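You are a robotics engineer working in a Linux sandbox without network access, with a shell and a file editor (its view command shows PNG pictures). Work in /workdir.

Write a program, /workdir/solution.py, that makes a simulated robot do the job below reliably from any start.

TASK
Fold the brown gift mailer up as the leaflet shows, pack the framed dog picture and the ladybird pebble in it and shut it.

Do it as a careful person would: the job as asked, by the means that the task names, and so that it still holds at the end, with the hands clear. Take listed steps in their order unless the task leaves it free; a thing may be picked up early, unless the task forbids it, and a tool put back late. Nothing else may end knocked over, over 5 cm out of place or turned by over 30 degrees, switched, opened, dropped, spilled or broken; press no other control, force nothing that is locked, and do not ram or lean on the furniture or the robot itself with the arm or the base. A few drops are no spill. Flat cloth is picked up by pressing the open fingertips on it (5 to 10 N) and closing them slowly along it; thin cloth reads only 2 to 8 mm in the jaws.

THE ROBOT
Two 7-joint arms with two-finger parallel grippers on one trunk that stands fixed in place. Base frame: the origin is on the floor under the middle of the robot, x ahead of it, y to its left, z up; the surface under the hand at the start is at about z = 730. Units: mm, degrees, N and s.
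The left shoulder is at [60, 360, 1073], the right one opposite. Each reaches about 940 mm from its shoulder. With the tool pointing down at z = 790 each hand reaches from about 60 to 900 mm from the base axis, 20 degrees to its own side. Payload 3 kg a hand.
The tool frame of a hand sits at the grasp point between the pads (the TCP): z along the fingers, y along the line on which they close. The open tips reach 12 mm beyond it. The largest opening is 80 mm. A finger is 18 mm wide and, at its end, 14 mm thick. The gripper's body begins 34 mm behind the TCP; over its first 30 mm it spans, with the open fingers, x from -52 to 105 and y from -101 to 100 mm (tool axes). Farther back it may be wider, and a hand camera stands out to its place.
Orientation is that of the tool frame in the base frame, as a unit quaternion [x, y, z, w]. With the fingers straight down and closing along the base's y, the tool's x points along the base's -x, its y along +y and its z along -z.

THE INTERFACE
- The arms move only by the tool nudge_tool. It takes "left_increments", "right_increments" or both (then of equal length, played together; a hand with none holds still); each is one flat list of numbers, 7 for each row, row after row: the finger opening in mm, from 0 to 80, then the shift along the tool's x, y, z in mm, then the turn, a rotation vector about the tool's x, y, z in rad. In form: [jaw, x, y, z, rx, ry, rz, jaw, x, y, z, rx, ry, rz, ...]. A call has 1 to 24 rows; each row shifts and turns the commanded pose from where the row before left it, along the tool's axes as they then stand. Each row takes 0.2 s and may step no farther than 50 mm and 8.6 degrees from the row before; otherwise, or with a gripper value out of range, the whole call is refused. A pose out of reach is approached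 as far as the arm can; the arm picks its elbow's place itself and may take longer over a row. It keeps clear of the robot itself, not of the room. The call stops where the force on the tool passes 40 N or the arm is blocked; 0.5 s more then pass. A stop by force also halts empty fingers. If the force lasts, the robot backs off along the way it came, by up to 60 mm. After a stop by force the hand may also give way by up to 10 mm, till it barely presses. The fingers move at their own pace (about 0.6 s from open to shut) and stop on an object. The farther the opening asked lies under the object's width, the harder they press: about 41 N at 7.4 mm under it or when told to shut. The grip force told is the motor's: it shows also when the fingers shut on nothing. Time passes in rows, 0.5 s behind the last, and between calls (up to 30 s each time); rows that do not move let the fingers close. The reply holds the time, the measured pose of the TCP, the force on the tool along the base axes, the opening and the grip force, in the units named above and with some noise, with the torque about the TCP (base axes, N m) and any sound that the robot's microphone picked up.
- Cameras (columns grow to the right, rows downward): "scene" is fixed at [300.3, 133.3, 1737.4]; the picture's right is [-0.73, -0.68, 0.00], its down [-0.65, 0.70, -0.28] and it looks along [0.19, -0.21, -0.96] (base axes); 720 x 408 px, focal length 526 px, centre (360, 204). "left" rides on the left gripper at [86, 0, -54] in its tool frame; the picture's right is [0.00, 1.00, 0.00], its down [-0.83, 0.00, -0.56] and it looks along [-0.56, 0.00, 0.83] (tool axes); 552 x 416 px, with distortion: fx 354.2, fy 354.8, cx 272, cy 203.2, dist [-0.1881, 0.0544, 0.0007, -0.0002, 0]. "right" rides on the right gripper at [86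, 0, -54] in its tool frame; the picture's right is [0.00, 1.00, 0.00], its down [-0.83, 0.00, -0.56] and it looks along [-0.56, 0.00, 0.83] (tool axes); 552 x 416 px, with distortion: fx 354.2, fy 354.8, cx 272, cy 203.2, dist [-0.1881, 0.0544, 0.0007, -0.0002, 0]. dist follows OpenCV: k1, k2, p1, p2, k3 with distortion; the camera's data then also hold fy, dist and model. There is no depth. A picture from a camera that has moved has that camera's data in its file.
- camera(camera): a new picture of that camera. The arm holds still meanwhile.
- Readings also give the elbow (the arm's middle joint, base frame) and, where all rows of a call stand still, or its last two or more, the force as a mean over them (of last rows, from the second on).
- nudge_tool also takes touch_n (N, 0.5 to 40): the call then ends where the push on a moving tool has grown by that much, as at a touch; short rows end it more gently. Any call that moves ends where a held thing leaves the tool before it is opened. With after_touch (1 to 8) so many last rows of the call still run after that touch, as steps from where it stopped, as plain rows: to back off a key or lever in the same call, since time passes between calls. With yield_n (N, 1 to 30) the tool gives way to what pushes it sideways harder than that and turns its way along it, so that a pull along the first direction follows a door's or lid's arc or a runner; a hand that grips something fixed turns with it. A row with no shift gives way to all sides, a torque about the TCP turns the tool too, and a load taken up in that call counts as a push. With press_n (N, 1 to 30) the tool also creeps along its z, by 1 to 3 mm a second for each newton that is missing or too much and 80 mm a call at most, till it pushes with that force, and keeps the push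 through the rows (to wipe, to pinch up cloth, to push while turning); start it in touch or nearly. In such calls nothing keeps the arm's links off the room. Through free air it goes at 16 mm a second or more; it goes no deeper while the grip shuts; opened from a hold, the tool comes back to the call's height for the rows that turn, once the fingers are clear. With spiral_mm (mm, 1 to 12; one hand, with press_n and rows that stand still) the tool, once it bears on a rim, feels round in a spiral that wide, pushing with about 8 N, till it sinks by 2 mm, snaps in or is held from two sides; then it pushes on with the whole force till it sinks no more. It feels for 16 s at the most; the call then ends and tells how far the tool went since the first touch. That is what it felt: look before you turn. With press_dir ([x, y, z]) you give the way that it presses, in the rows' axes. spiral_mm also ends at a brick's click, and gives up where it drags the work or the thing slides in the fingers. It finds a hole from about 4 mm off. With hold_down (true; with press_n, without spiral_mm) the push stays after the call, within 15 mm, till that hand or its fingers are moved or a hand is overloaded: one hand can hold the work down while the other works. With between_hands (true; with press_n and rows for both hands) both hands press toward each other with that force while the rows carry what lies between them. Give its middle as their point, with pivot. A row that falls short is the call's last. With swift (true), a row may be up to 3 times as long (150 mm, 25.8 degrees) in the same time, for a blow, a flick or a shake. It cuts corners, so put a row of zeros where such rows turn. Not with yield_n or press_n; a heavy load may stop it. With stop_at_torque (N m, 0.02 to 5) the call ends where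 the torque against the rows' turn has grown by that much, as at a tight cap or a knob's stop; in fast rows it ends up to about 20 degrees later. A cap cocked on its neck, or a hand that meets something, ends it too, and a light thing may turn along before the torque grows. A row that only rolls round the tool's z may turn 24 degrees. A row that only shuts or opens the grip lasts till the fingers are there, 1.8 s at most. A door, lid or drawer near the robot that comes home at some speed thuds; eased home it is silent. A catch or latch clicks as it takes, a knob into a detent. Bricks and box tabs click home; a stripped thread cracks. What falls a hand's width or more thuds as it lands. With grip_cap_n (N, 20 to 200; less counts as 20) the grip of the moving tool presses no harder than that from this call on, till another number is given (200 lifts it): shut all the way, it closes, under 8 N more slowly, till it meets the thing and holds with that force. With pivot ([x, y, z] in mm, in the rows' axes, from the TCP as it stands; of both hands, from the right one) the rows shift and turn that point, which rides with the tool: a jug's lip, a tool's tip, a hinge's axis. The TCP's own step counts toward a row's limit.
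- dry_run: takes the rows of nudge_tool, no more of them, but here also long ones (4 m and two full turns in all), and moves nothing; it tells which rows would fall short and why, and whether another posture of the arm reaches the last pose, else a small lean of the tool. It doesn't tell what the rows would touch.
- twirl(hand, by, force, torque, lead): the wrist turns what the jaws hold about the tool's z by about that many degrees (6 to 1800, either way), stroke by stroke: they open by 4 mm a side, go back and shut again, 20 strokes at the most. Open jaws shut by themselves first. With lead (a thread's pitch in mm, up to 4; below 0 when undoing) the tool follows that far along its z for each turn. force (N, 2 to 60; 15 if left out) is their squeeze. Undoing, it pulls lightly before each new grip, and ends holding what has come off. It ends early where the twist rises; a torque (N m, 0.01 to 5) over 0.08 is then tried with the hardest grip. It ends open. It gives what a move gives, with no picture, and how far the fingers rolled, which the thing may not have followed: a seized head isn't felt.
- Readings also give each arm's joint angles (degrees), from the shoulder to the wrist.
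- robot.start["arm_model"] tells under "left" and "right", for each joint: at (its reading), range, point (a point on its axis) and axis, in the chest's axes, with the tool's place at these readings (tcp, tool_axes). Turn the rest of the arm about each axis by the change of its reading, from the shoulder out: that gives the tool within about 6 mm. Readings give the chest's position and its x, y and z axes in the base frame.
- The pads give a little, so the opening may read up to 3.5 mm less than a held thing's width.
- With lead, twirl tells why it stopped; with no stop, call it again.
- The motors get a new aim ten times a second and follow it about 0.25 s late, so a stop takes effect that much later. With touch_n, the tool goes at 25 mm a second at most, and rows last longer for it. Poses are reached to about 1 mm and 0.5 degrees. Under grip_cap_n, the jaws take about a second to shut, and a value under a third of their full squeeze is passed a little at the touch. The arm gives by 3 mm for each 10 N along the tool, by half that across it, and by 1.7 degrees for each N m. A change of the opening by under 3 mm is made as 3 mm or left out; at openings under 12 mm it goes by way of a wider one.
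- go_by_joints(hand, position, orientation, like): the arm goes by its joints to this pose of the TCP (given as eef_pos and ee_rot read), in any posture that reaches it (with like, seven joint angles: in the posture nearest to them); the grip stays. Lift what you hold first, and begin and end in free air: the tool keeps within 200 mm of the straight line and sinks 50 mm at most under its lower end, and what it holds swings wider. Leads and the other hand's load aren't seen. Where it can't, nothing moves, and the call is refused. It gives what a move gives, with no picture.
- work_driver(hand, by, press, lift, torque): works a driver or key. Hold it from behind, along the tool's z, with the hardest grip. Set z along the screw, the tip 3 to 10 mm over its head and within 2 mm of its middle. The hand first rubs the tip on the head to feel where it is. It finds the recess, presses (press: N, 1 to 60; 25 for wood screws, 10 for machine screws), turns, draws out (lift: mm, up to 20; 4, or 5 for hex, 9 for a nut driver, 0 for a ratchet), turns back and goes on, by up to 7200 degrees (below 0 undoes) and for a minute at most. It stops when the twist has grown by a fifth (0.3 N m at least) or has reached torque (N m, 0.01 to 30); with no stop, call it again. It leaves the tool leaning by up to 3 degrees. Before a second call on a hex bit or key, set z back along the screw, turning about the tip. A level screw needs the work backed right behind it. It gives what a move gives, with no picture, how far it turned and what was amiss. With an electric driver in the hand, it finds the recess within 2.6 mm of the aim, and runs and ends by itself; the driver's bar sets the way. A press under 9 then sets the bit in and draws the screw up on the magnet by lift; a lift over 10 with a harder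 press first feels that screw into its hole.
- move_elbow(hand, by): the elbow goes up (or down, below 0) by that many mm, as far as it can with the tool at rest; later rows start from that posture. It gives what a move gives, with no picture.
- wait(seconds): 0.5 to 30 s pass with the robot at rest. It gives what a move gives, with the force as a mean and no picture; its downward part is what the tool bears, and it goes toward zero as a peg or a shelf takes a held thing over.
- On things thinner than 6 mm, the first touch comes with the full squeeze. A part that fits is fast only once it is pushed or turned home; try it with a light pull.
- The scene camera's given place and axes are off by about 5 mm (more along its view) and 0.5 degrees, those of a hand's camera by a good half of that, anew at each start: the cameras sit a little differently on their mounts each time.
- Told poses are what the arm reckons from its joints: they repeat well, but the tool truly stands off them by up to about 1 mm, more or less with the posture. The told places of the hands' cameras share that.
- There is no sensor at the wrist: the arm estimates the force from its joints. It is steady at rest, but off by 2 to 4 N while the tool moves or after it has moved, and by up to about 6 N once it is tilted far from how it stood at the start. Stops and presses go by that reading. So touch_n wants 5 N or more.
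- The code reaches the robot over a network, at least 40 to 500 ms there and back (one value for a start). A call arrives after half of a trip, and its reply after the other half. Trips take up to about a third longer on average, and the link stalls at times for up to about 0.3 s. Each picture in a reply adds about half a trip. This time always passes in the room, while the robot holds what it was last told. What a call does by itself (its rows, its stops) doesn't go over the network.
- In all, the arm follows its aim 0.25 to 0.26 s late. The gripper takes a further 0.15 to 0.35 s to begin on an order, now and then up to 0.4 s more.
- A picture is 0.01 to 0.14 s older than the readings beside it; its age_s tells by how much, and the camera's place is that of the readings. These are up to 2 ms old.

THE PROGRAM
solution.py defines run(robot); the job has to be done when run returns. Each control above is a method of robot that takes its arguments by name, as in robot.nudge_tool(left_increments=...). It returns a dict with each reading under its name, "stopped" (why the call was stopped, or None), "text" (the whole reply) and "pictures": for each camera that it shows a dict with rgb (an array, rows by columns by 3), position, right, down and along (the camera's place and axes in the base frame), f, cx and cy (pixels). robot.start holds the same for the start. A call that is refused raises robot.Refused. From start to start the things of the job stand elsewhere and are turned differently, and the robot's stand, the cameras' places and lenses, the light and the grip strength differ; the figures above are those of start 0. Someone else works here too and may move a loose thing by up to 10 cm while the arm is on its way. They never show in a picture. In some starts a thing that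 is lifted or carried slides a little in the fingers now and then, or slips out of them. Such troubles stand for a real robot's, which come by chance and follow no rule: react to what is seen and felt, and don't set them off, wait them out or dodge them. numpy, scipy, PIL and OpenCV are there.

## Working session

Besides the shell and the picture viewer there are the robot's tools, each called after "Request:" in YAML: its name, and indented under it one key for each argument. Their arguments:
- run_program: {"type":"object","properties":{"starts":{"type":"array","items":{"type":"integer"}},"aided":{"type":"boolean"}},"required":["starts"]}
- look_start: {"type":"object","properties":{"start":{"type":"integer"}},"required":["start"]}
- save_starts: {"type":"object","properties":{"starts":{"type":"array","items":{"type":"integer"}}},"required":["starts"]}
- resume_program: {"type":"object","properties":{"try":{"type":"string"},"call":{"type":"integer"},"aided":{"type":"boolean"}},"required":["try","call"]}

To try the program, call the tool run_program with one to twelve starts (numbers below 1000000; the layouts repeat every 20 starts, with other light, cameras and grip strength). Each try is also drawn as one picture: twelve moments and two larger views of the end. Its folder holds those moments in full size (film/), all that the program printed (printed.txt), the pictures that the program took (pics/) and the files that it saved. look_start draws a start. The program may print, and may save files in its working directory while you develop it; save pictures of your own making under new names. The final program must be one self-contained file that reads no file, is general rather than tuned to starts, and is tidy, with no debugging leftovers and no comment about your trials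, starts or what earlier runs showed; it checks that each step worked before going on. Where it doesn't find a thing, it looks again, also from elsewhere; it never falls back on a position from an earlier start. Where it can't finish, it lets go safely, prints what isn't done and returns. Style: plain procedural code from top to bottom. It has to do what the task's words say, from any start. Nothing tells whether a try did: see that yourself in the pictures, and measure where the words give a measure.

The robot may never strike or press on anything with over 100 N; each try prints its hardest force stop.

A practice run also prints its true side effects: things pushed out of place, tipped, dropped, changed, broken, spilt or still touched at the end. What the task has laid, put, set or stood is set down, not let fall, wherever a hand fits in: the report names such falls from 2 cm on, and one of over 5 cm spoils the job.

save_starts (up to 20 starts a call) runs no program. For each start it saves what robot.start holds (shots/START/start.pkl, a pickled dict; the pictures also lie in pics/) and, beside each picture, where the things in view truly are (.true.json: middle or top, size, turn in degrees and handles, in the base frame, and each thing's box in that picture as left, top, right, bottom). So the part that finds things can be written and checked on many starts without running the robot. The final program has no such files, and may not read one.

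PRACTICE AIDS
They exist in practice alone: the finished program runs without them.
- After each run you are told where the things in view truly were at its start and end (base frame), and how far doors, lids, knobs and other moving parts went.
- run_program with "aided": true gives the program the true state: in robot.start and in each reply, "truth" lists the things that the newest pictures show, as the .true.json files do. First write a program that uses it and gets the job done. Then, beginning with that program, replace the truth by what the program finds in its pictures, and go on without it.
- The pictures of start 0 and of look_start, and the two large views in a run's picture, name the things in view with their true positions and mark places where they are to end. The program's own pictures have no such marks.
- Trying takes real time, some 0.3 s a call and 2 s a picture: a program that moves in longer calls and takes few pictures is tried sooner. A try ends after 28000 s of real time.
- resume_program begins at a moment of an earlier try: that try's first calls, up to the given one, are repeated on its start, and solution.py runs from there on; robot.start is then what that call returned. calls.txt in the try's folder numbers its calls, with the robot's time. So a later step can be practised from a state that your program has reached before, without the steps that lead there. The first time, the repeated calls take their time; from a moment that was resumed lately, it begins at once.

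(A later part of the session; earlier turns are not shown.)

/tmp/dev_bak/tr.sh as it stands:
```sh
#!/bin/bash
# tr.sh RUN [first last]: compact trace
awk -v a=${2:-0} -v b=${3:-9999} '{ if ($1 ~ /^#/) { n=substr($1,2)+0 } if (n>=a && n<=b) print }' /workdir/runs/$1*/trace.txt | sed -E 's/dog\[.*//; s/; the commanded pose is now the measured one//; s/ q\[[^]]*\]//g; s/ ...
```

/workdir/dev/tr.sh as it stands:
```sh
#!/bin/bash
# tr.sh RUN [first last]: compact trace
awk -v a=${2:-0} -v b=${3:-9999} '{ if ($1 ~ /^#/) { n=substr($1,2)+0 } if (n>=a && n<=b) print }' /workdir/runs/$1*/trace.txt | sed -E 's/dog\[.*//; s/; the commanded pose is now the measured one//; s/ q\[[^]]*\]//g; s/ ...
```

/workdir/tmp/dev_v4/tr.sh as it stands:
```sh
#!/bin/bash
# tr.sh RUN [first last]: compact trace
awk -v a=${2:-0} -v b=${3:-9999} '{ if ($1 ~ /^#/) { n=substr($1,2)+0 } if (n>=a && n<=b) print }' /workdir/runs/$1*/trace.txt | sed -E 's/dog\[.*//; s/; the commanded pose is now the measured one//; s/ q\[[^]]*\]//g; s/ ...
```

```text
truly, at the end (base frame, mm): brown gift mailer middle [437.0, -1.0, 731.0], turned -90.0 degrees; brown gift mailer right wall top middle [437.0, -82.0, 791.0], turned to 90.0 degrees (shut 90.0, open 0.0); brown gift mailer left wall top middle [437.0, 79.0, 791.0], turned to 87.7 degrees (shut 90.0, open 0.0); brown gift mailer right lid wing middle [437.0, -72.0, 768.0], turned to 93.3 degrees (shut 90.0, open 0.0); brown gift mailer right outer wall middle [437.0, -85.0, 761.0], turned to 89.5 degrees (shut 90.0, open 0.0); brown gift mailer left lid wing middle [438.0, 69.0, 768.0], turned to 93.2 degrees (shut 90.0, open 0.0); brown gift mailer left outer wall middle [437.0, 82.0, 761.0], turned to 89.5 degrees (shut 90.0, open 0.0); brown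 gift mailer right inner wall middle [437.0, -78.0, 762.0], turned to 89.3 degrees (shut 90.0, open 0.0); brown gift mailer left inner wall middle [437.0, 75.0, 762.0], turned to 91.6 degrees (shut 90.0, open 0.0); brown gift mailer lid middle [437.0, -1.0, 789.0], turned to 90.1 degrees (shut 90.0, open 0.0); brown gift mailer tuck flap middle [388.0, -1.0, 762.0], turned to 89.5 degrees (shut 90.0, open 0.0); brown gift mailer back wall middle [488.0, -2.0, 761.0], turned to 91.1 degrees (shut 90.0, open 0.0); brown gift mailer front wall middle [385.0, -1.0, 761.0], turned to 89.3 degrees (shut 90.0, open 0.0); teal painting smock middle [699.0, -317.0, 754.0], its own corners (two of the hem, then the upper outer ends) [[712.0, -221.0, 735.0], [787.0, -403.0, 733.0], [724.0, -360.0, 738.0], [644.0, -322.0, 733.0]], the middle of its top edge [765.0, -293.0, 731.0], 20% lying open; yellow painted t-shirt middle [696.0, 410.0, 762.0], its own corners (two of the hem, then the upper outer ends) [[617.0, 405.0, 731.0], [689.0, 414.0, 731.0], [745.0, 311.0, 731.0], [641.0, 486.0, 731.0]], the middle of its top edge [780.0, 387.0, 735.0], 20% lying open
truly, parts that move: brown gift mailer right inner wall turns from 90 (shut) to 0 (open) degrees: -0 at the start, -0 to 102.6 on the way, 89.3 at the end; brown gift mailer right wall top turns from 90 (shut) to 0 (open) degrees: -0 at the start, -0.5 to 99.4 on the way, 90 at the end; brown gift mailer left lid wing turns from 90 (shut) to 0 (open) degrees: 0 at the start, -0.2 to 162.9 on the way, 93.2 at the end; brown gift mailer right outer wall turns from 90 (shut) to 0 (open) degrees: -0 at the start, -1.4 to 90.4 on the way, 89.5 at the end; brown gift mailer right front ear turns from 90 (shut) to 0 (open) degrees: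 -0 at the start, -0 to 164 on the way, 89.4 at the end; brown gift mailer left back ear turns from 90 (shut) to 0 (open) degrees: 0 at the start, -14.8 to 159 on the way, 89.5 at the end; brown gift mailer right back ear turns from 90 (shut) to 0 (open) degrees: 0 at the start, -14.8 to 157.9 on the way, 89.5 at the end; brown gift mailer left inner wall turns from 90 (shut) to 0 (open) degrees: -0 at the start, -0 to 106.9 on the way, 91.6 at the end
TROUBLE 1 move the picture aside call 12 the picture is not gripped squarely ['set_aside:718', 'pick:674']
END t 818.0

start 102: the program ran to its end; ended at 812 s after 403 calls; force stops 0; side effects: none; picture: runs/065_start102/film.png
truly, at the start (base frame, mm): brown gift mailer middle [400.0, 139.0, 731.0], turned -90.0 degrees; framed dog picture middle [509.0, -187.0, 738.0], turned 154.0 degrees; brown gift mailer inside top [404.0, 139.0, 733.0], turned -90.0 degrees; ladybird pebble middle [505.0, 360.0, 740.0], turned -99.0 degrees; brown gift mailer right back ear middle [479.0, 36.0, 731.0], turned to 0.0 degrees (shut 90.0, open 0.0); brown gift mailer left inner wall middle [402.0, 316.0, 731.0], turned to -0.0 degrees (shut 90.0, open 0.0); brown gift mailer right inner wall middle [399.0, -39.0, 731.0], turned to -0.0 degrees (shut 90.0, open 0.0); brown gift mailer right wall top middle [399.0, -7.0, 731.0], turned to -0.0 degrees (shut 90.0, open 0.0); brown gift mailer right outer wall middle [399.0, 26.0, 731.0], turned to -0.0 degrees (shut 90.0, open 0.0); brown gift mailer right lid wing middle [560.0, 44.0, 731.0], turned to 0.0 degrees (shut 90.0, open 0.0); yellow painted t-shirt middle [696.0, 460.0, 762.0], its own corners (two of the hem, then the upper outer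 ends) [[617.0, 455.0, 731.0], [689.0, 464.0, 731.0], [745.0, 361.0, 731.0], [641.0, 536.0, 731.0]], the middle of its top edge [780.0, 437.0, 735.0], 20% lying open; brown gift mailer left wall top middle [401.0, 284.0, 731.0], turned to -0.0 degrees (shut 90.0, open 0.0); brown gift mailer left back ear middle [481.0, 240.0, 731.0], turned to 0.0 degrees (shut 90.0, open 0.0); brown gift mailer left outer wall middle [401.0, 252.0, 731.0], turned to -0.0 degrees (shut 90.0, open 0.0); brown gift mailer left lid wing middle [562.0, 231.0, 731.0], turned to 0.0 degrees (shut 90.0, open 0.0); brown gift mailer back wall middle [481.0, 138.0, 731.0], turned to -0.0 degrees (shut 90.0, open 0.0)
truly, at the end (base frame, mm): brown gift mailer right wall top middle [444.0, -82.0, 791.0], turned to 89.0 degrees (shut 90.0, open 0.0); brown gift mailer left wall top middle [446.0, 78.0, 791.0], turned to 88.6 degrees (shut 90.0, open 0.0); brown gift mailer right lid wing middle [445.0, -72.0, 768.0], turned to 94.7 degrees (shut 90.0, open 0.0); brown gift mailer right outer wall middle [444.0, -86.0, 761.0], turned to 89.5 degrees (shut 90.0, open 0.0); brown gift mailer left lid wing middle [446.0, 68.0, 768.0], turned to 94.6 degrees (shut 90.0, open 0.0); brown gift mailer left outer wall middle [446.0, 82.0, 761.0], turned to 89.5 degrees (shut 90.0, open 0.0); brown gift mailer right inner wall middle [444.0, -78.0, 762.0], turned to 90.3 degrees (shut 90.0, open 0.0); brown gift mailer left inner wall middle [446.0, 74.0, 762.0], turned to 90.7 degrees (shut 90.0, open 0.0); brown gift mailer lid middle [445.0, -2.0, 790.0], turned to 90.1 degrees (shut 90.0, open 0.0); brown gift mailer tuck flap middle [396.0, -1.0, 763.0], turned to 89.5 degrees (shut 90.0, open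 0.0); brown gift mailer back wall middle [496.0, -3.0, 761.0], turned to 91.0 degrees (shut 90.0, open 0.0); brown gift mailer front wall middle [393.0, -1.0, 761.0], turned to 89.4 degrees (shut 90.0, open 0.0); teal painting smock middle [699.0, -267.0, 754.0], its own corners (two of the hem, then the upper outer ends) [[712.0, -171.0, 735.0], [787.0, -353.0, 733.0], [724.0, -310.0, 738.0], [644.0, -272.0, 733.0]], the middle of its top edge [765.0, -243.0, 731.0], 20% lying open
truly, parts that move: brown gift mailer right back ear turns from 90 (shut) to 0 (open) degrees: 0 at the start, -16.7 to 161.1 on the way, 89.5 at the end; brown gift mailer left inner wall turns from 90 (shut) to 0 (open) degrees: -0 at the start, -0 to 101.5 on the way, 90.7 at the end; brown gift mailer right inner wall turns from 90 (shut) to 0 (open) degrees: -0 at the start, -0 to 106 on the way, 90.3 at the end; brown gift mailer right wall top turns from 90 (shut) to 0 (open) degrees: -0 at the start, -0.5 to 99.4 on the way, 89 at the end; brown gift mailer right outer wall turns from 90 (shut) to 0 (open) degrees: -0 at the start, -1.6 to 90.4 on the way, 89.5 at the end; brown gift mailer right lid wing turns from 90 (shut) to 0 (open) degrees: 0 at the start, -7.6 to 166.7 on the way, 94.7 at the end; brown gift mailer left wall top turns from 90 (shut) to 0 (open) degrees: -0 at the start, -0 to 98.6 on the way, 88.6 at the end; brown gift mailer left back ear turns from 90 (shut) to 0 (open) degrees: 0 at the start, -16.7 to 161.6 on the way, 89.5 at the end
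TROUBLE 2 move the pebble aside call 25 stopped in row 7 (left hand): the held thing left the tool; the commanded pose is now the measured one ['set_aside:719', 'put_down:680']
END t 810.7

start 104: the program ran to its end; ended at 850 s after 387 calls; force stops 0; side effects: none; picture: runs/065_start104/film.png
truly, at the start (base frame, mm): brown gift mailer middle [530.0, 83.0, 731.0], turned -101.0 degrees; framed dog picture middle [569.0, -217.0, 738.0], turned -160.0 degrees; brown gift mailer inside top [534.0, 82.0, 733.0], turned -101.0 degrees; ladybird pebble middle [595.0, 335.0, 740.0], turned -106.0 degrees; brown gift mailer right inner wall middle [495.0, -92.0, 731.0], turned to -0.0 degrees (shut 90.0, open 0.0); brown gift mailer right wall top middle [501.0, -60.0, 731.0], turned to -0.0 degrees (shut 90.0, open 0.0); brown gift mailer right back ear middle [588.0, -33.0, 731.0], turned to 0.0 degrees (shut 90.0, open 0.0); brown gift mailer right outer wall middle [508.0, -28.0, 731.0], turned to -0.0 degrees (shut 90.0, open 0.0); brown gift mailer right lid wing middle [669.0, -41.0, 731.0], turned to 0.0 degrees (shut 90.0, open 0.0); brown gift mailer left wall top middle [559.0, 226.0, 731.0], turned to -0.0 degrees (shut 90.0, open 0.0); brown gift mailer left front ear middle [473.0, 199.0, 731.0], turned to -0.0 degrees (shut 90.0, open 0.0); brown gift mailer left inner wall middle [566.0, 257.0, 731.0], turned to -0.0 degrees (shut 90.0, open 0.0); brown gift mailer left outer wall middle [553.0, 194.0, 731.0], turned to -0.0 degrees (shut 90.0, open 0.0); brown gift mailer right front ear middle [432.0, -2.0, 731.0], turned to -0.0 degrees (shut 90.0, open 0.0); brown gift mailer back wall middle [610.0, 67.0, 731.0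], turned to -0.0 degrees (shut 90.0, open 0.0); brown gift mailer left back ear middle [629.0, 167.0, 731.0], turned to 0.0 degrees (shut 90.0, open 0.0)
truly, at the end (base frame, mm): brown gift mailer right wall top middle [435.0, -82.0, 791.0], turned to 89.2 degrees (shut 90.0, open 0.0); brown gift mailer left wall top middle [437.0, 79.0, 791.0], turned to 89.3 degrees (shut 90.0, open 0.0); brown gift mailer right lid wing middle [436.0, -72.0, 768.0], turned to 93.8 degrees (shut 90.0, open 0.0); brown gift mailer right outer wall middle [435.0, -85.0, 761.0], turned to 89.5 degrees (shut 90.0, open 0.0); brown gift mailer left lid wing middle [438.0, 68.0, 768.0], turned to 96.0 degrees (shut 90.0, open 0.0); brown gift mailer left outer wall middle [437.0, 82.0, 761.0], turned to 89.5 degrees (shut 90.0, open 0.0); brown gift mailer right inner wall middle [435.0, -78.0, 762.0], turned to 90.1 degrees (shut 90.0, open 0.0); brown gift mailer left inner wall middle [437.0, 75.0, 762.0], turned to 90.0 degrees (shut 90.0, open 0.0); brown gift mailer lid middle [437.0, -2.0, 790.0], turned to 90.0 degrees (shut 90.0, open 0.0); brown gift mailer back wall middle [487.0, -2.0, 761.0], turned to 91.1 degrees (shut 90.0, open 0.0); brown gift mailer front wall middle [384.0, -1.0, 761.0], turned to 89.3 degrees (shut 90.0, open 0.0)
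truly, parts that move: brown gift mailer right inner wall turns from 90 (shut) to 0 (open) degrees: -0 at the start, -0 to 108.8 on the way, 90.1 at the end; brown gift mailer right wall top turns from 90 (shut) to 0 (open) degrees: -0 at the start, -0.5 to 99.4 on the way, 89.2 at the end; brown gift mailer right back ear turns from 90 (shut) to 0 (open) degrees: 0 at the start, -16.1 to 159.9 on the way, 89.5 at the end; brown gift mailer right outer wall turns from 90 (shut) to 0 (open) degrees: -0 at the start, -2.1 to 90.4 on the way, 89.5 at the end; brown gift mailer right lid wing turns from 90 (shut) to 0 (open) degrees: 0 at the start, -9 to 163 on the way, 93.8 at the end; brown gift mailer left wall top turns from 90 (shut) to 0 (open) degrees: -0 at the start, -0 to 98.7 on the way, 89.3 at the end; brown gift mailer left front ear turns from 90 (shut) to 0 (open) degrees: -0 at the start, -0 to 162.1 on the way, 89.4 at the end; brown gift mailer left inner wall turns from 90 (shut) to 0 (open) degrees: -0 at the start, -0 to 109.7 on the way, 90 at the end
END t 848.3

start 108: the program ran to its end; ended at 901 s after 452 calls; force stops 0; side effects: none; picture: runs/065_start108/film.png
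truly, at the start (base frame, mm): brown gift mailer middle [432.0, 39.0, 731.0], turned -32.0 degrees; framed dog picture middle [472.0, -279.0, 738.0], turned -119.0 degrees; brown gift mailer inside top [434.0, 42.0, 733.0], turned -32.0 degrees; ladybird pebble middle [493.0, 337.0, 740.0], turned -86.0 degrees; brown gift mailer right inner wall middle [583.0, -54.0, 731.0], turned to -0.0 degrees (shut 90.0, open 0.0); brown gift mailer right wall top middle [556.0, -37.0, 731.0], turned to -0.0 degrees (shut 90.0, open 0.0); brown gift mailer right front ear middle [478.0, -82.0, 731.0], turned to -0.0 degrees (shut 90.0, open 0.0); brown gift mailer right outer wall middle [528.0, -20.0, 731.0], turned to -0.0 degrees (shut 90.0, open 0.0); teal painting smock middle [699.0, -317.0, 754.0], its own corners (two of the hem, then the upper outer ends) [[712.0, -221.0, 735.0], [787.0, -403.0, 733.0], [724.0, -360.0, 738.0], [644.0, -322.0, 733.0]], the middle of its top edge [765.0, -293.0, 731.0], 20% lying open; mailer leaflet middle [800.0, 40.0, 863.0], turned -95.0 degrees; brown gift mailer right back ear middle [561.0, 53.0, 731.0], turned to 0.0 degrees (shut 90.0, open 0.0); brown gift mailer left lid wing middle [437.0, 225.0, 731.0], turned to 0.0 degrees (shut 90.0, open 0.0); brown gift mailer front wall middle [390.0, -30.0, 731.0], turned to 0.0 degrees (shut 90.0, open 0.0); brown gift mailer tuck flap middle [556.0, 240.0, 731.0], turned to -0.0 degrees (shut 90.0, open 0.0); brown gift mailer lid middle [516.0, 176.0, 731.0], turned to -0.0 degrees (shut 90.0, open 0.0); brown gift mailer left back ear middle [386.0, 160.0, 731.0], turned to 0.0 degrees (shut 90.0, open 0.0)
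truly, at the end (base frame, mm): brown gift mailer right wall top middle [440.0, -80.0, 791.0], turned to 88.7 degrees (shut 90.0, open 0.0); brown gift mailer left wall top middle [440.0, 81.0, 791.0], turned to 88.9 degrees (shut 90.0, open 0.0); brown gift mailer right lid wing middle [441.0, -70.0, 768.0], turned to 94.7 degrees (shut 90.0, open 0.0); brown gift mailer right outer wall middle [440.0, -83.0, 761.0], turned to 89.5 degrees (shut 90.0, open 0.0); brown gift mailer left lid wing middle [441.0, 70.0, 768.0], turned to 95.3 degrees (shut 90.0, open 0.0); brown gift mailer left outer wall middle [440.0, 84.0, 761.0], turned to 89.5 degrees (shut 90.0, open 0.0); brown gift mailer right inner wall middle [440.0, -76.0, 762.0], turned to 90.6 degrees (shut 90.0, open 0.0); brown gift mailer left inner wall middle [440.0, 77.0, 762.0], turned to 90.4 degrees (shut 90.0, open 0.0); brown gift mailer lid middle [441.0, 0.0, 790.0], turned to 90.1 degrees (shut 90.0, open 0.0); brown gift mailer tuck flap middle [392.0, 0.0, 763.0], turned to 89.5 degrees (shut 90.0, open 0.0); brown gift mailer back wall middle [491.0, 0.0, 761.0], turned to 91.0 degrees (shut 90.0, open 0.0); brown gift mailer front wall middle [389.0, 0.0, 761.0], turned to 89.4 degrees (shut 90.0, open 0.0); teal painting smock middle [699.0, -317.0, 754.0], its own corners (two of the hem, then the upper outer ends) [[712.0, -221.0, 735.0], [787.0, -403.0, 733.0], [724.0, -360.0, 738.0], [644.0, -322.0, 733.0]], the middle of its top edge [765.0, -293.0, 731.0], 20% lying open; yellow painted t-shirt middle [696.0, 410.0, 762.0], its own corners (two of the hem, then the upper outer ends) [[617.0, 405.0, 731.0], [689.0, 414.0, 731.0], [745.0, 311.0, 731.0], [641.0, 486.0, 731.0]], the middle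 of its top edge [780.0, 387.0, 735.0], 20% lying open
truly, parts that move: brown gift mailer right inner wall turns from 90 (shut) to 0 (open) degrees: -0 at the start, -0 to 103.1 on the way, 90.6 at the end; brown gift mailer right wall top turns from 90 (shut) to 0 (open) degrees: -0 at the start, -0.5 to 98.3 on the way, 88.7 at the end; brown gift mailer right front ear turns from 90 (shut) to 0 (open) degrees: -0 at the start, -1 to 165.1 on the way, 89.4 at the end; brown gift mailer right outer wall turns from 90 (shut) to 0 (open) degrees: -0 at the start, -2.2 to 90.4 on the way, 89.5 at the end; brown gift mailer right back ear turns from 90 (shut) to 0 (open) degrees: 0 at the start, -14.7 to 161.2 on the way, 89.4 at the end; brown gift mailer left lid wing turns from 90 (shut) to 0 (open) degrees: 0 at the start, -0.3 to 164.4 on the way, 95.3 at the end; brown gift mailer front wall turns from 90 (shut) to 0 (open) degrees: 0 at the start, 0 to 134.8 on the way, 89.4 at the end; brown gift mailer tuck flap turns from 90 (shut) to 0 (open) degrees: -0 at the start, -3.8 to 108 on the way, 89.5 at the end
TROUBLE 11 pack the pebble call 299 stopped in row 12 (left hand): the held thing left the tool; the commanded pose is now the measured one ['pack:1185', 'lower_into_box:1139']
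END t 900.1

start 111: the program ran to its end; ended at 890 s after 397 calls; force stops 0; side effects: none; picture: runs/065_start111/film.png
truly, at the start (base frame, mm): brown gift mailer middle [494.0, 174.0, 731.0], turned -142.0 degrees; framed dog picture middle [586.0, -260.0, 738.0], turned 95.0 degrees; brown gift mailer inside top [496.0, 171.0, 733.0], turned -142.0 degrees; ladybird pebble middle [549.0, 356.0, 740.0], turned -92.0 degrees; brown gift mailer right lid wing middle [520.0, -10.0, 731.0], turned to 0.0 degrees (shut 90.0, open 0.0); brown gift mailer right back ear middle [463.0, 48.0, 731.0], turned to 0.0 degrees (shut 90.0, open 0.0); brown gift mailer left front ear middle [524.0, 300.0, 731.0], turned to -0.0 degrees (shut 90.0, open 0.0); brown gift mailer lid middle [593.0, 48.0, 731.0], turned to -0.0 degrees (shut 90.0, open 0.0); brown gift mailer tuck flap middle [640.0, -11.0, 731.0], turned to -0.0 degrees (shut 90.0, open 0.0); brown gift mailer right inner wall middle [354.0, 64.0, 731.0], turned to -0.0 degrees (shut 90.0, open 0.0); brown gift mailer right wall top middle [379.0, 83.0, 731.0], turned to -0.0 degrees (shut 90.0, open 0.0); brown gift mailer left inner wall middle [633.0, 285.0, 731.0], turned to -0.0 degrees (shut 90.0, open 0.0); brown gift mailer right outer wall middle [405.0, 104.0, 731.0], turned to -0.0 degrees (shut 90.0, open 0.0); brown gift mailer back wall middle [544.0, 110.0, 731.0], turned to -0.0 degrees (shut 90.0, open 0.0); brown gift mailer left wall top middle [608.0, 265.0, 731.0], turned to -0.0 degrees (shut 90.0, open 0.0); yellow painted t-shirt middle [746.0, 459.0, 762.0], its own corners (two of the hem, then the upper outer ends) [[667.0, 455.0, 731.0], [739.0, 463.0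, 731.0], [795.0, 361.0, 731.0], [691.0, 536.0, 731.0]], the middle of its top edge [830.0, 437.0, 735.0], 20% lying open
truly, at the end (base frame, mm): brown gift mailer left wall top middle [439.0, 79.0, 791.0], turned to 86.6 degrees (shut 90.0, open 0.0); brown gift mailer right wall top middle [438.0, -82.0, 791.0], turned to 89.0 degrees (shut 90.0, open 0.0); brown gift mailer left outer wall middle [439.0, 82.0, 761.0], turned to 89.5 degrees (shut 90.0, open 0.0); brown gift mailer left lid wing middle [440.0, 68.0, 768.0], turned to 96.7 degrees (shut 90.0, open 0.0); brown gift mailer right lid wing middle [439.0, -71.0, 768.0], turned to 95.5 degrees (shut 90.0, open 0.0); brown gift mailer right outer wall middle [438.0, -85.0, 761.0], turned to 89.5 degrees (shut 90.0, open 0.0); brown gift mailer left inner wall middle [439.0, 75.0, 762.0], turned to 92.7 degrees (shut 90.0, open 0.0); brown gift mailer right inner wall middle [438.0, -78.0, 762.0], turned to 90.3 degrees (shut 90.0, open 0.0); brown gift mailer lid middle [439.0, -1.0, 790.0], turned to 90.1 degrees (shut 90.0, open 0.0); brown gift mailer tuck flap middle [390.0, -1.0, 763.0], turned to 89.5 degrees (shut 90.0, open 0.0); brown gift mailer back wall middle [490.0, -2.0, 761.0], turned to 91.0 degrees (shut 90.0, open 0.0); brown gift mailer front wall middle [387.0, -1.0, 761.0], turned to 89.3 degrees (shut 90.0, open 0.0); teal painting smock middle [749.0, -267.0, 754.0], its own corners (two of the hem, then the upper outer ends) [[762.0, -171.0, 735.0], [837.0, -353.0, 733.0], [773.0, -310.0, 738.0], [694.0, -273.0, 733.0]], the middle of its top edge [815.0, -243.0, 731.0], 20% lying open
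truly, parts that move: brown gift mailer right lid wing turns from 90 (shut) to 0 (open) degrees: 0 at the start, -5 to 165.4 on the way, 95.5 at the end; brown gift mailer right back ear turns from 90 (shut) to 0 (open) degrees: 0 at the start, -15.9 to 157.9 on the way, 89.5 at the end; brown gift mailer left front ear turns from 90 (shut) to 0 (open) degrees: -0 at the start, -0 to 164.3 on the way, 89.4 at the end; brown gift mailer lid turns from 90 (shut) to 0 (open) degrees: -0 at the start, -0.1 to 90.1 on the way, 90.1 at the end; brown gift mailer tuck flap turns from 90 (shut) to 0 (open) degrees: -0 at the start, -3.9 to 106.4 on the way, 89.5 at the end; brown gift mailer right inner wall turns from 90 (shut) to 0 (open) degrees: -0 at the start, -0 to 102.4 on the way, 90.3 at the end; brown gift mailer right wall top turns from 90 (shut) to 0 (open) degrees: -0 at the start, -0.5 to 99.3 on the way, 89 at the end; brown gift mailer left inner wall turns from 90 (shut) to 0 (open) degrees: -0 at the start, -0 to 107.9 on the way, 92.7 at the end
END t 887.5

start 120: the program ran to its end; ended at 776 s after 400 calls; force stops 1, the hardest at 40 N; side effects: none; picture: runs/065_start120/film.png
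truly, at the start (base frame, mm): brown gift mailer middle [470.0, -55.0, 731.0], turned -109.0 degrees; framed dog picture middle [528.0, -292.0, 738.0], turned -144.0 degrees; brown gift mailer inside top [474.0, -56.0, 733.0], turned -109.0 degrees; ladybird pebble middle [545.0, 339.0, 740.0], turned -91.0 degrees; teal painting smock middle [749.0, -317.0, 754.0], its own corners (two of the hem, then the upper outer ends) [[762.0, -221.0, 735.0], [837.0, -403.0, 733.0], [773.0, -360.0, 738.0], [694.0, -323.0, 733.0]], the middle of its top edge [815.0, -293.0, 731.0], 20% lying open; brown gift mailer right lid wing middle [592.0, -196.0, 731.0], turned to 0.0 degrees (shut 90.0, open 0.0); brown gift mailer right back ear middle [512.0, -178.0, 731.0], turned to 0.0 degrees (shut 90.0, open 0.0); brown gift mailer left inner wall middle [528.0, 113.0, 731.0], turned to -0.0 degrees (shut 90.0, open 0.0); brown gift mailer right inner wall middle [412.0, -223.0, 731.0], turned to -0.0 degrees (shut 90.0, open 0.0); brown gift mailer right wall top middle [423.0, -193.0, 731.0], turned to -0.0 degrees (shut 90.0, open 0.0); brown gift mailer left wall top middle [517.0, 83.0, 731.0], turned to -0.0 degrees (shut 90.0, open 0.0); brown gift mailer right outer wall middle [433.0, -162.0, 731.0], turned to -0.0 degrees (shut 90.0, open 0.0); brown gift mailer lid middle [622.0, -107.0, 731.0], turned to -0.0 degrees (shut 90.0, open 0.0); brown gift mailer left outer wall middle [507.0, 52.0, 731.0], turned to -0.0 degrees (shut 90.0, open 0.0); brown gift mailer tuck flap middle [693.0, -132.0, 731.0], turned to -0.0 degrees (shut 90.0, open 0.0); brown gift mailer left front ear middle [428.0, 68.0, 731.0], turned to -0.0 degrees (shut 90.0, open 0.0)
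truly, at the end (base frame, mm): brown gift mailer left wall top middle [438.0, 83.0, 791.0], turned to 88.3 degrees (shut 90.0, open 0.0); brown gift mailer right wall top middle [446.0, -77.0, 791.0], turned to 88.8 degrees (shut 90.0, open 0.0); brown gift mailer left lid wing middle [440.0, 74.0, 768.0], turned to 94.0 degrees (shut 90.0, open 0.0); brown gift mailer left outer wall middle [438.0, 87.0, 761.0], turned to 89.5 degrees (shut 90.0, open 0.0); brown gift mailer right lid wing middle [447.0, -67.0, 768.0], turned to 94.7 degrees (shut 90.0, open 0.0); brown gift mailer right outer wall middle [447.0, -80.0, 761.0], turned to 89.5 degrees (shut 90.0, open 0.0); brown gift mailer left inner wall middle [439.0, 79.0, 762.0], turned to 90.9 degrees (shut 90.0, open 0.0); brown gift mailer right inner wall middle [446.0, -73.0, 762.0], turned to 90.5 degrees (shut 90.0, open 0.0); brown gift mailer lid middle [443.0, 3.0, 789.0], turned to 90.1 degrees (shut 90.0, open 0.0); brown gift mailer back wall middle [493.0, 6.0, 761.0], turned to 91.0 degrees (shut 90.0, open 0.0); brown gift mailer tuck flap middle [394.0, 1.0, 763.0], turned to 89.5 degrees (shut 90.0, open 0.0); brown gift mailer front wall middle [391.0, 0.0, 761.0], turned to 89.3 degrees (shut 90.0, open 0.0); teal painting smock middle [749.0, -317.0, 754.0], its own corners (two of the hem, then the upper outer ends) [[762.0, -221.0, 735.0], [837.0, -403.0, 733.0], [773.0, -360.0, 738.0], [694.0, -323.0, 733.0]], the middle of its top edge [815.0, -293.0, 731.0], 20% lying open
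truly, parts that move: brown gift mailer right lid wing turns from 90 (shut) to 0 (open) degrees: 0 at the start, -7.5 to 164.3 on the way, 94.7 at the end; brown gift mailer right back ear turns from 90 (shut) to 0 (open) degrees: 0 at the start, -17.5 to 160.6 on the way, 89.5 at the end; brown gift mailer left inner wall turns from 90 (shut) to 0 (open) degrees: -0 at the start, -0 to 108.9 on the way, 90.9 at the end; brown gift mailer right inner wall turns from 90 (shut) to 0 (open) degrees: -0 at the start, -0 to 108.6 on the way, 90.5 at the end; brown gift mailer right wall top turns from 90 (shut) to 0 (open) degrees: -0 at the start, -0.5 to 99.4 on the way, 88.8 at the end; brown gift mailer left wall top turns from 90 (shut) to 0 (open) degrees: -0 at the start, -0 to 97.8 on the way, 88.3 at the end; brown gift mailer right outer wall turns from 90 (shut) to 0 (open) degrees: -0 at the start, -2.2 to 90.4 on the way, 89.5 at the end; brown gift mailer lid turns from 90 (shut) to 0 (open) degrees: -0 at the start, -0 to 90.1 on the way, 90.1 at the end
TROUBLE 6 fold the right ears call 127 stopped in row 2 (left hand): the force on the tool passed its limit at 40 N (the readings are from after the stop); the commanded ['fold_ears:1003', 'hold_front:952']
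END t 773.5
```

```bash
cd /workdir/dev; W=330 DROP='s/fold_side:[0-9]+>//;s/Lbackear=[0-9]+ //;s/Lfrontear=[0-9]+ //;s/Linner=[0-9]+ //;s/Louter=[0-9]+ //;s/Ltop=[0-9]+ //' ./tr.sh 065_start118 236 290 | grep -v 'retire\|go_by\| cam '
```

```text
#236 t505 hold_front:951  |l tip[-53.3 -52.7 40.3] F[-2 0 3] o2.9 g32  || T[439.   0. 732.] y-89.0 t0 back=89 front=89 Rbackear=92 Rfrontear=92 tuck=-3 
#237 t506 hold_front:952  |l tip[-53.3 -52.5 40.1] F[-2 -1 15] o2.9 g20  || T[439.   0. 732.] y-89.0 t1 back=89 front=89 Rbackear=92 Rfrontear=92 tuck=-3 
   fit 0.72 [439.8   0.4 -88.5] Rfrontear=92 Rbackear=92 
#241 t511 raise_side:1043  |r tip[186.6 -13.8 43.4] F[1 0 0] o79.9 g0 |l tip[-53.8 -53.7 79.6] F[-3 -1 -1] o2.9 g19  || T[439.   1. 772.] y-89.0 t1 back=89 front=89 Rbackear=92 Rfrontear=92 
#242 t513 raise_side:1045  |r tip[162.2 -14.7 33.9] F[1 0 1] o79.9 g0  || T[439.   1. 772.] y-89.0 t1 back=89 front=89 Rbackear=92 Rfrontear=92 
#243 t514 raise_side:1046  |l tip[-53.1 -53.6 55.4] F[-3 2 -2] o2.9 g19  || T[439.   0. 748.] y-89.0 t1 back=89 front=89 Rbackear=92 Rfrontear=92 Router=4 
#244 t516 raise_side:1047>feel:196  |l tip[-52.9 -53.8 39.9] F[-1 0 4] o2.9 g19 STOP row 8 (left hand): the force on the tool changed by as much as was asked; the commanded pose now lies on the row's line, as far a || T[439.   0. 732.] y-89.0 t1 front=89 Rbackear=92 Rfrontear=92 Rinner=4 Router=8 Rtop=4 
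#245 t517 raise_side:1049  |l tip[-53.6 -53.2 39.9] F[ 1 1 10] o2.9 g20  || T[439.   0. 732.] y-89.0 t1 front=89 Rbackear=92 Rfrontear=92 Rinner=4 Router=8 Rtop=4 
#246 t521 raise_side:1051  |r tip[ 78.4 -13.8 115.2] F[2 1 0] o20.6 g1  || T[440.   1. 732.] y-88.0 t0 front=89 Rfrontear=92 Rinner=6 Router=82 Rtop=7 
#247 t524 wait raise_side:1052>pause:226   || T[440.   1. 732.] y-89.0 t0 front=89 Rfrontear=92 Rinner=5 Router=83 Rtop=6 
#248 t527 raise_side:1053  |r tip[182. -14.3 73.5] F[ 0 1 -1] o66.2 g0  || T[440.   1. 732.] y-89.0 t0 back=89 front=89 Rfrontear=92 Router=44 
#249 t529 raise_side:1054  |r tip[201.2 -13.8 182.7] F[ 1 0 -2] o79.9 g0  || T[440.   0. 732.] y-89.0 t1 back=89 front=89 Rfrontear=92 
   fit 0.76 [439.3   3.1 -88.5] Rfrontear=92 Rbackear=92 Router=43 
#254 t537 close_side:1069  |r tip[274.5 -13.8 42.7] F[0 1 0] o79.9 g0  || T[440.   1. 732.] y-89.0 t0 back=89 front=89 Rfrontear=92 
#255 t543 close_side:1075  |r tip[ 84.9 -12.9 75.5] F[0 2 3] o79.9 g0  || T[440.   0. 732.] y-88.0 t1 front=89 Rbackear=92 Rfrontear=92 Rinner=12 Router=90 Rtop=66 
#256 t548 close_side:1075  |r tip[69.9 0.4 22.2] F[4 3 6] o32.6 g4  || T[440.   1. 731.] y-88.0 t0 back=89 front=89 Rbackear=90 Rfrontear=90 Rinner=49 Router=90 Rtop=100 
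#257 t550 close_side:1076  |r tip[72. -0. 21.2] F[2 1 0] o26.4 g2 STOP row 3 (right hand): the held thing left the tool || T[440.   3. 732.] y-88.0 t0 back=89 front=89 Rbackear=90 Rfrontear=90 Rinner=58 Router=90 Rtop=99 
#258 t558 close_side:1076  |r tip[81.7 -0.3 25. ] F[ 7 3 -3] o11.0 g7 |l tip[-51. -52. 38.9] F[-7 -3 11] o2.9 g20  || T[440.   0. 734.] y-88.0 t2 back=88 front=90 Rbackear=90 Rfrontear=90 Rinner=108 Router=90 Rtop=70 
#259 t559 close_side:1076  |r tip[81.7 -0.3 25.2] F[ 5 2 -3] o10.8 g7 |l tip[-51.1 -52. 38.9] F[-7 -3 11] o2.9 g19  || T[440.   0. 734.] y-88.0 t2 back=88 front=90 Rbackear=90 Rfrontear=90 Rinner=108 Router=90 Rtop=70 
#260 t564 close_side:1078  |r tip[81.4 0.8 17.7] F[11 -1 23] o12.2 g11  || T[440.   0. 731.] y-88.0 t0 back=88 front=88 Rbackear=91 Rfrontear=91 Rinner=106 Router=90 Rtop=70 
#261 t568 close_side:1078  |r tip[80.4 0. 17.6] F[11 -4 25] o12.0 g10  || T[439.   1. 731.] y-88.0 t0 back=88 front=89 Rbackear=91 Rfrontear=91 Rinner=107 Router=90 Rtop=69 
#262 t573 close_side:1078  |r tip[80.3 -0.1 17.6] F[11 -4 25] o11.8 g10  || T[439.   1. 731.] y-89.0 t0 back=88 front=89 Rbackear=91 Rfrontear=91 Rinner=107 Router=90 Rtop=70 
#263 t578 close_side:1078  |r tip[80.4 -0.2 17.5] F[11 -4 24] o11.5 g9  || T[439.   1. 731.] y-89.0 t0 back=88 front=89 Rbackear=91 Rfrontear=91 Rinner=107 Router=90 Rtop=70 
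#264 t583 close_side:1078  |r tip[80.3 0. 17.5] F[12 -4 24] o11.5 g8  || T[439.   1. 731.] y-88.0 t0 back=88 front=89 Rbackear=91 Rfrontear=91 Rinner=107 Router=90 Rtop=70 
#265 t587 close_side:1081  |r tip[189.3 -10.2 147.9] F[-1 1 -1] o79.7 g0  || T[439.  -1. 732.] y-89.0 t0 back=88 front=89 Rinner=62 Rtop=56 
TROUBLE 9 lock the right side call 265 the tab of the right side did not click into its slot ['fold_side:1097', 'close_side:1083']
#267 t589 let_go:1329  |r tip[189.1 -10.3 207.8] F[ 0 3 -1] o79.7 g0  || T[440.  -1. 732.] y-89.0 t0 back=88 front=89 Rbackear=88 Rfrontear=88 Rinner=62 
#268 t591 let_go:1329  |r tip[188.9 -9.8 278.6] F[0 1 0] o79.7 g0  || T[440.  -1. 732.] y-89.0 t0 back=88 front=89 Rbackear=88 Rfrontear=88 Rinner=62 Router=52 
#269 t594 let_go:1329  |l tip[-72.9 -54.3 91. ] F[-1 2 1] o30.0 g0  || T[439.  -1. 731.] y-89.0 t0 back=88 front=89 Rbackear=88 Rfrontear=88 Rinner=62 tuck=-3 
#270 t596 let_go:1329  |l tip[-72.4 -54.9 160.7] F[-3 -2 0] o30.0 g0  || T[439.  -1. 731.] y-89.0 t0 back=88 front=89 Rfrontear=88 Rinner=62 tuck=-3 
   fit 0.62 [439.7  -0.2 -88.4] lid=-3 Rfrontear=92 Rbackear=92 Router=52 
   fit 0.63 [439.7  -0.2 -88.3] lid=-3 Rfrontear=92 Rbackear=92 Router=89 
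#276 t606 hold_front:946  |l tip[-89.9 -61.1 125.3] F[-2 0 1] o43.7 g0  || T[439.  -1. 731.] y-89.0 t0 back=88 front=89 Rfrontear=88 Rinner=62 tuck=-3 
#278 t609 hold_front:948  |l tip[-53.4 -62.2 86.2] F[-1 0 -1] o43.7 g0  || T[439.  -1. 731.] y-89.0 t0 back=88 front=89 Rfrontear=88 Rinner=62 tuck=-3 
   fit 0.52 [442.8  -5.4 -89. ] Rfrontear=92 Rbackear=92 Router=92 
   fit 0.49 [442.8  -5.5 -89. ] Rfrontear=92 Rbackear=92 Router=92 
#281 t614 hold_front:951  |l tip[-53.2 -52.8 40.1] F[-1 0 1] o2.9 g32  || T[439.  -1. 732.] y-88.0 t0 back=89 front=89 Rbackear=88 Rfrontear=88 Rinner=62 
#282 t615 hold_front:952  |l tip[-53.3 -52.4 39.9] F[-1 -1 10] o2.9 g20  || T[440.  -1. 732.] y-88.0 t0 back=89 front=89 Rbackear=88 Rfrontear=88 Rinner=62 
   fit 0.43 [442.   -7.8 -88.9] Rfrontear=92 Rbackear=92 Router=90 
   fit 0.45 [442.   -7.7 -88.9] Rfrontear=92 Rbackear=92 Router=90 
#286 t621 close_side:1069  |r tip[274.2 -14.5 42.5] F[1 1 1] o79.7 g0  || T[440.  -1. 732.] y-88.0 t0 back=89 front=89 Rbackear=88 Rfrontear=88 Rinner=62 
#287 t627 close_side:1075  |r tip[ 85.1 -12.9 75. ] F[-1 1 2] o79.7 g0  || T[440.  -1. 732.] y-88.0 t0 front=89 Rbackear=88 Rfrontear=88 Rinner=62 Router=52 Rtop=56 
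#288 t632 close_side:1075  |r tip[70.2 1.2 48.5] F[2 0 7] o60.5 g32 STOP row 16 (right hand): the force on the tool passed its limit at 43 N (the readings are from after the stop); the commanded pose is || T[441.   1. 732.] y-88.0 t0 front=89 Rbackear=88 Rfrontear=88 Rinner=86 Router=65 Rtop=25 
TROUBLE 9 lock the right side call 288 row 16 (right hand): the force on the tool passed its limit at 43 N (the readings are from after the stop); the command ['fold_side:1097', 'close_side:1075']
#290 t634 let_go:1329  |r tip[ 68.5 1. 108.1] F[ 2 2 -1] o70.6 g0  || T[440.   0. 732.] y-88.0 t0 front=89 Rbackear=88 Rfrontear=88 Rinner=64 Rtop=42 
```

```bash
cd /workdir/dev; export W=300; ./tr.sh 065_start113 55 59 | grep -v 'retire\|go_by\| cam '; echo; ./tr.sh 065_start116 40 50 | grep -v 'retire\|go_by\| cam '; ./tr.sh 065_start116 110 115 | grep -v 'retire\|go_by\| cam '; echo; ./tr.sh 065_start117 88 92 | grep -v 'retire\|go_by\| cam '; echo;  ./tr.sh 065_start120 122 128 | grep -v 'retire\|go_by\| cam '; sed -n '785p;910p;952p' ../solution.py
```

```text
#55 t101 fold_front:781>lift_front:751  |l tip[ -49.4 -123.7 16.9] F[ 1 -1 1] o59.8 g0  || T[452. -41. 731.] y-94.0 t0  
#56 t104 fold_front:781>lift_front:753  |l tip[ -50.1 -123.6 4.3] F[-3 -2 8] o59.8 g0  || T[452. -41. 731.] y-94.0 t0  
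#57 t108 fold_front:781>lift_front:756  |l tip[ -50.3 -154. 1.9] F[ 0 -2 3] o59.8 g0  || T[452. -41. 731.] y-94.0 t0  
#58 t112 fold_front:781>lift_front:764>push:204  |l tip[ -51.7 -127.4 31.4] F[ -6 -17 10] o58.4 g0  || T[459. -41. 731.] y-96.0 t0 front=42 
#59 t113 fold_front:785  |l tip[ -51.6 -121. 33.4] F[ 1 -1 0] o59.8 g0 STOP row 2 (right hand): the force on the tool passed its limit at 40 N (the readings are from after the stop); the commanded pose is  || T[462. -42. 731.] y-96.0 t0 front=17 
TROUBLE 3 fold the front wall call 59 row 2 (right hand): the force on the tool passed its limit at 40 N (the readings are from after the stop); the commande ['fold_front:785']

#40 t66 fold_front:781>lift_front:751  |r tip[ 49.2 -122.3 16.4] F[-1 0 0] o60.1 g0  || T[463.   5. 731.] y-97.0 t0  
#41 t68 fold_front:781>lift_front:753  |r tip[ 48.8 -124.6 4.4] F[-1 -3 8] o59.4 g0  || T[463.   5. 731.] y-97.0 t0  
#42 t72 fold_front:781>lift_front:756  |r tip[ 50.1 -158.4 1.4] F[ 0 -8 2] o58.7 g0  || T[463.   5. 731.] y-97.0 t0  
#43 t76 fold_front:781>lift_front:764>push:204  |r tip[ 49. -91.1 36.4] F[-1 1 -1] o60.1 g0  || T[463.   5. 731.] y-97.0 t0  
#44 t77 fold_front:785  |r tip[ 50.9 -62. 27.3] F[-1 1 1] o60.1 g0  || T[463.   5. 731.] y-97.0 t0  
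#45 t90 wait fold_front:786>pause:226   || T[463.   5. 731.] y-96.0 t0  
#46 t92 fold_front:787  |r tip[ 101.2 -107.7 157.1] F[-2 1 0] o60.1 g0  || T[464.   5. 731.] y-96.0 t0  
#49 t98 fold_front:789  |l tip[-38.5 17. 84.9] F[-1 0 -2] o70.0 g0  || T[463.   5. 732.] y-96.0 t0  
#110 t224 raise_back:905>hold_side:866>bear_down:210>push:204  |r tip[179.3 0.3 3.2] F[ 3 -4 24] o59.9 g0  || T[440.   0. 735.] y-90.0 t0 back=38 front=77 Router=-3 
#111 t228 raise_back:906  |l tip[-42.6 -99.8 107.7] F[1 4 2] o29.8 g0  || T[439.   0. 732.] y-90.0 t0 front=77 lid=11 
#112 t234 wait raise_back:907>pause:226   || T[439.   0. 732.] y-90.0 t0 front=77 lid=10 
#113 t238 raise_back:908  |l tip[-43. 95.4 170. ] F[0 0 0] o79.9 g0  || T[439.   0. 732.] y-90.0 t0 back=76 front=77 
#114 t240 raise_back:909  |l tip[-155.8 112.1 232.8] F[1 2 0] o79.9 g0  || T[439.   0. 732.] y-90.0 t0 back=76 front=77 
#115 t241 raise_back:910  |r tip[179.2 0.2 3.5] F[-2 1 1] o59.9 g0 STOP row 2 (right hand): the force on the tool passed its limit at 40 N (the readings are from after the stop); the commanded pose is  || T[438.   0. 732.] y-90.0 t0 back=76 front=77 
TROUBLE 4 raise the back wall call 115 row 2 (right hand): the force on the tool passed its limit at 40 N (the readings are from after the stop); the commande ['raise_back:910']

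#88 t210 raise_back:906  |l tip[-41.8 -99.5 108.3] F[1 2 1] o30.0 g0  || T[436.   3. 732.] y-90.0 t0 front=78 lid=11 
#89 t215 wait raise_back:907>pause:226   || T[436.   3. 732.] y-90.0 t0 front=78 lid=10 
#90 t220 raise_back:908  |l tip[-42.9 95.7 170. ] F[ 1 -1 0] o79.9 g0  || T[437.   3. 732.] y-90.0 t0 back=77 front=78 
#91 t222 raise_back:909  |l tip[-156. 112.4 232.4] F[ 1 1 -1] o79.9 g0  || T[437.   3. 732.] y-90.0 t0 back=77 front=78 
#92 t224 raise_back:910  |r tip[180.4 1.1 3.4] F[-1 -1 0] o60.5 g0 STOP row 2 (right hand): the force on the tool passed its limit at 40 N (the readings are from after the stop); the commanded pose is  || T[436.   2. 732.] y-90.0 t0 back=77 front=78 
TROUBLE 4 raise the back wall call 92 row 2 (right hand): the force on the tool passed its limit at 40 N (the readings are from after the stop); the commande ['raise_back:910']

#123 t236 fold_ears:1003>hold_front:948  |l tip[-54.2 -63.1 86.1] F[0 1 0] o43.9 g0  || T[438.   3. 732.] y-89.0 t0 back=85 front=75 Lbackear=-6 lid=6 
   fit 0.85 [438.1   2.7 -88.9] front=75 back=85 lid=6 
#126 t240 fold_ears:1003>hold_front:951  |l tip[-54.7 -52.7 41.1] F[-5 -6 26] o2.9 g37  || T[438.   4. 732.] y-89.0 t0 back=80 front=88 Lbackear=-6 lid=5 
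#127 t241 fold_ears:1003>hold_front:952  |l tip[-54.4 -52.7 41.1] F[ 0 1 -3] o2.9 g19 STOP row 2 (left hand): the force on the tool passed its limit at 40 N (the readings are from after the stop); the commanded pose is n || T[438.   4. 732.] y-89.0 t0 back=80 front=88 Lbackear=-6 lid=5 
TROUBLE 6 fold the right ears call 127 row 2 (left hand): the force on the tool passed its limit at 40 N (the readings are from after the stop); the commanded ['fold_ears:1003', 'hold_front:952']
    go({s: sweep(hinge, -V, W, 48, (90, 100, 110, 120, 128, 134), z, end * U, 60, V)})
    go({-s: leave})
    go({s: [on_front(s, 0, 2, -4.5)]}, grip_cap_n=20)
```

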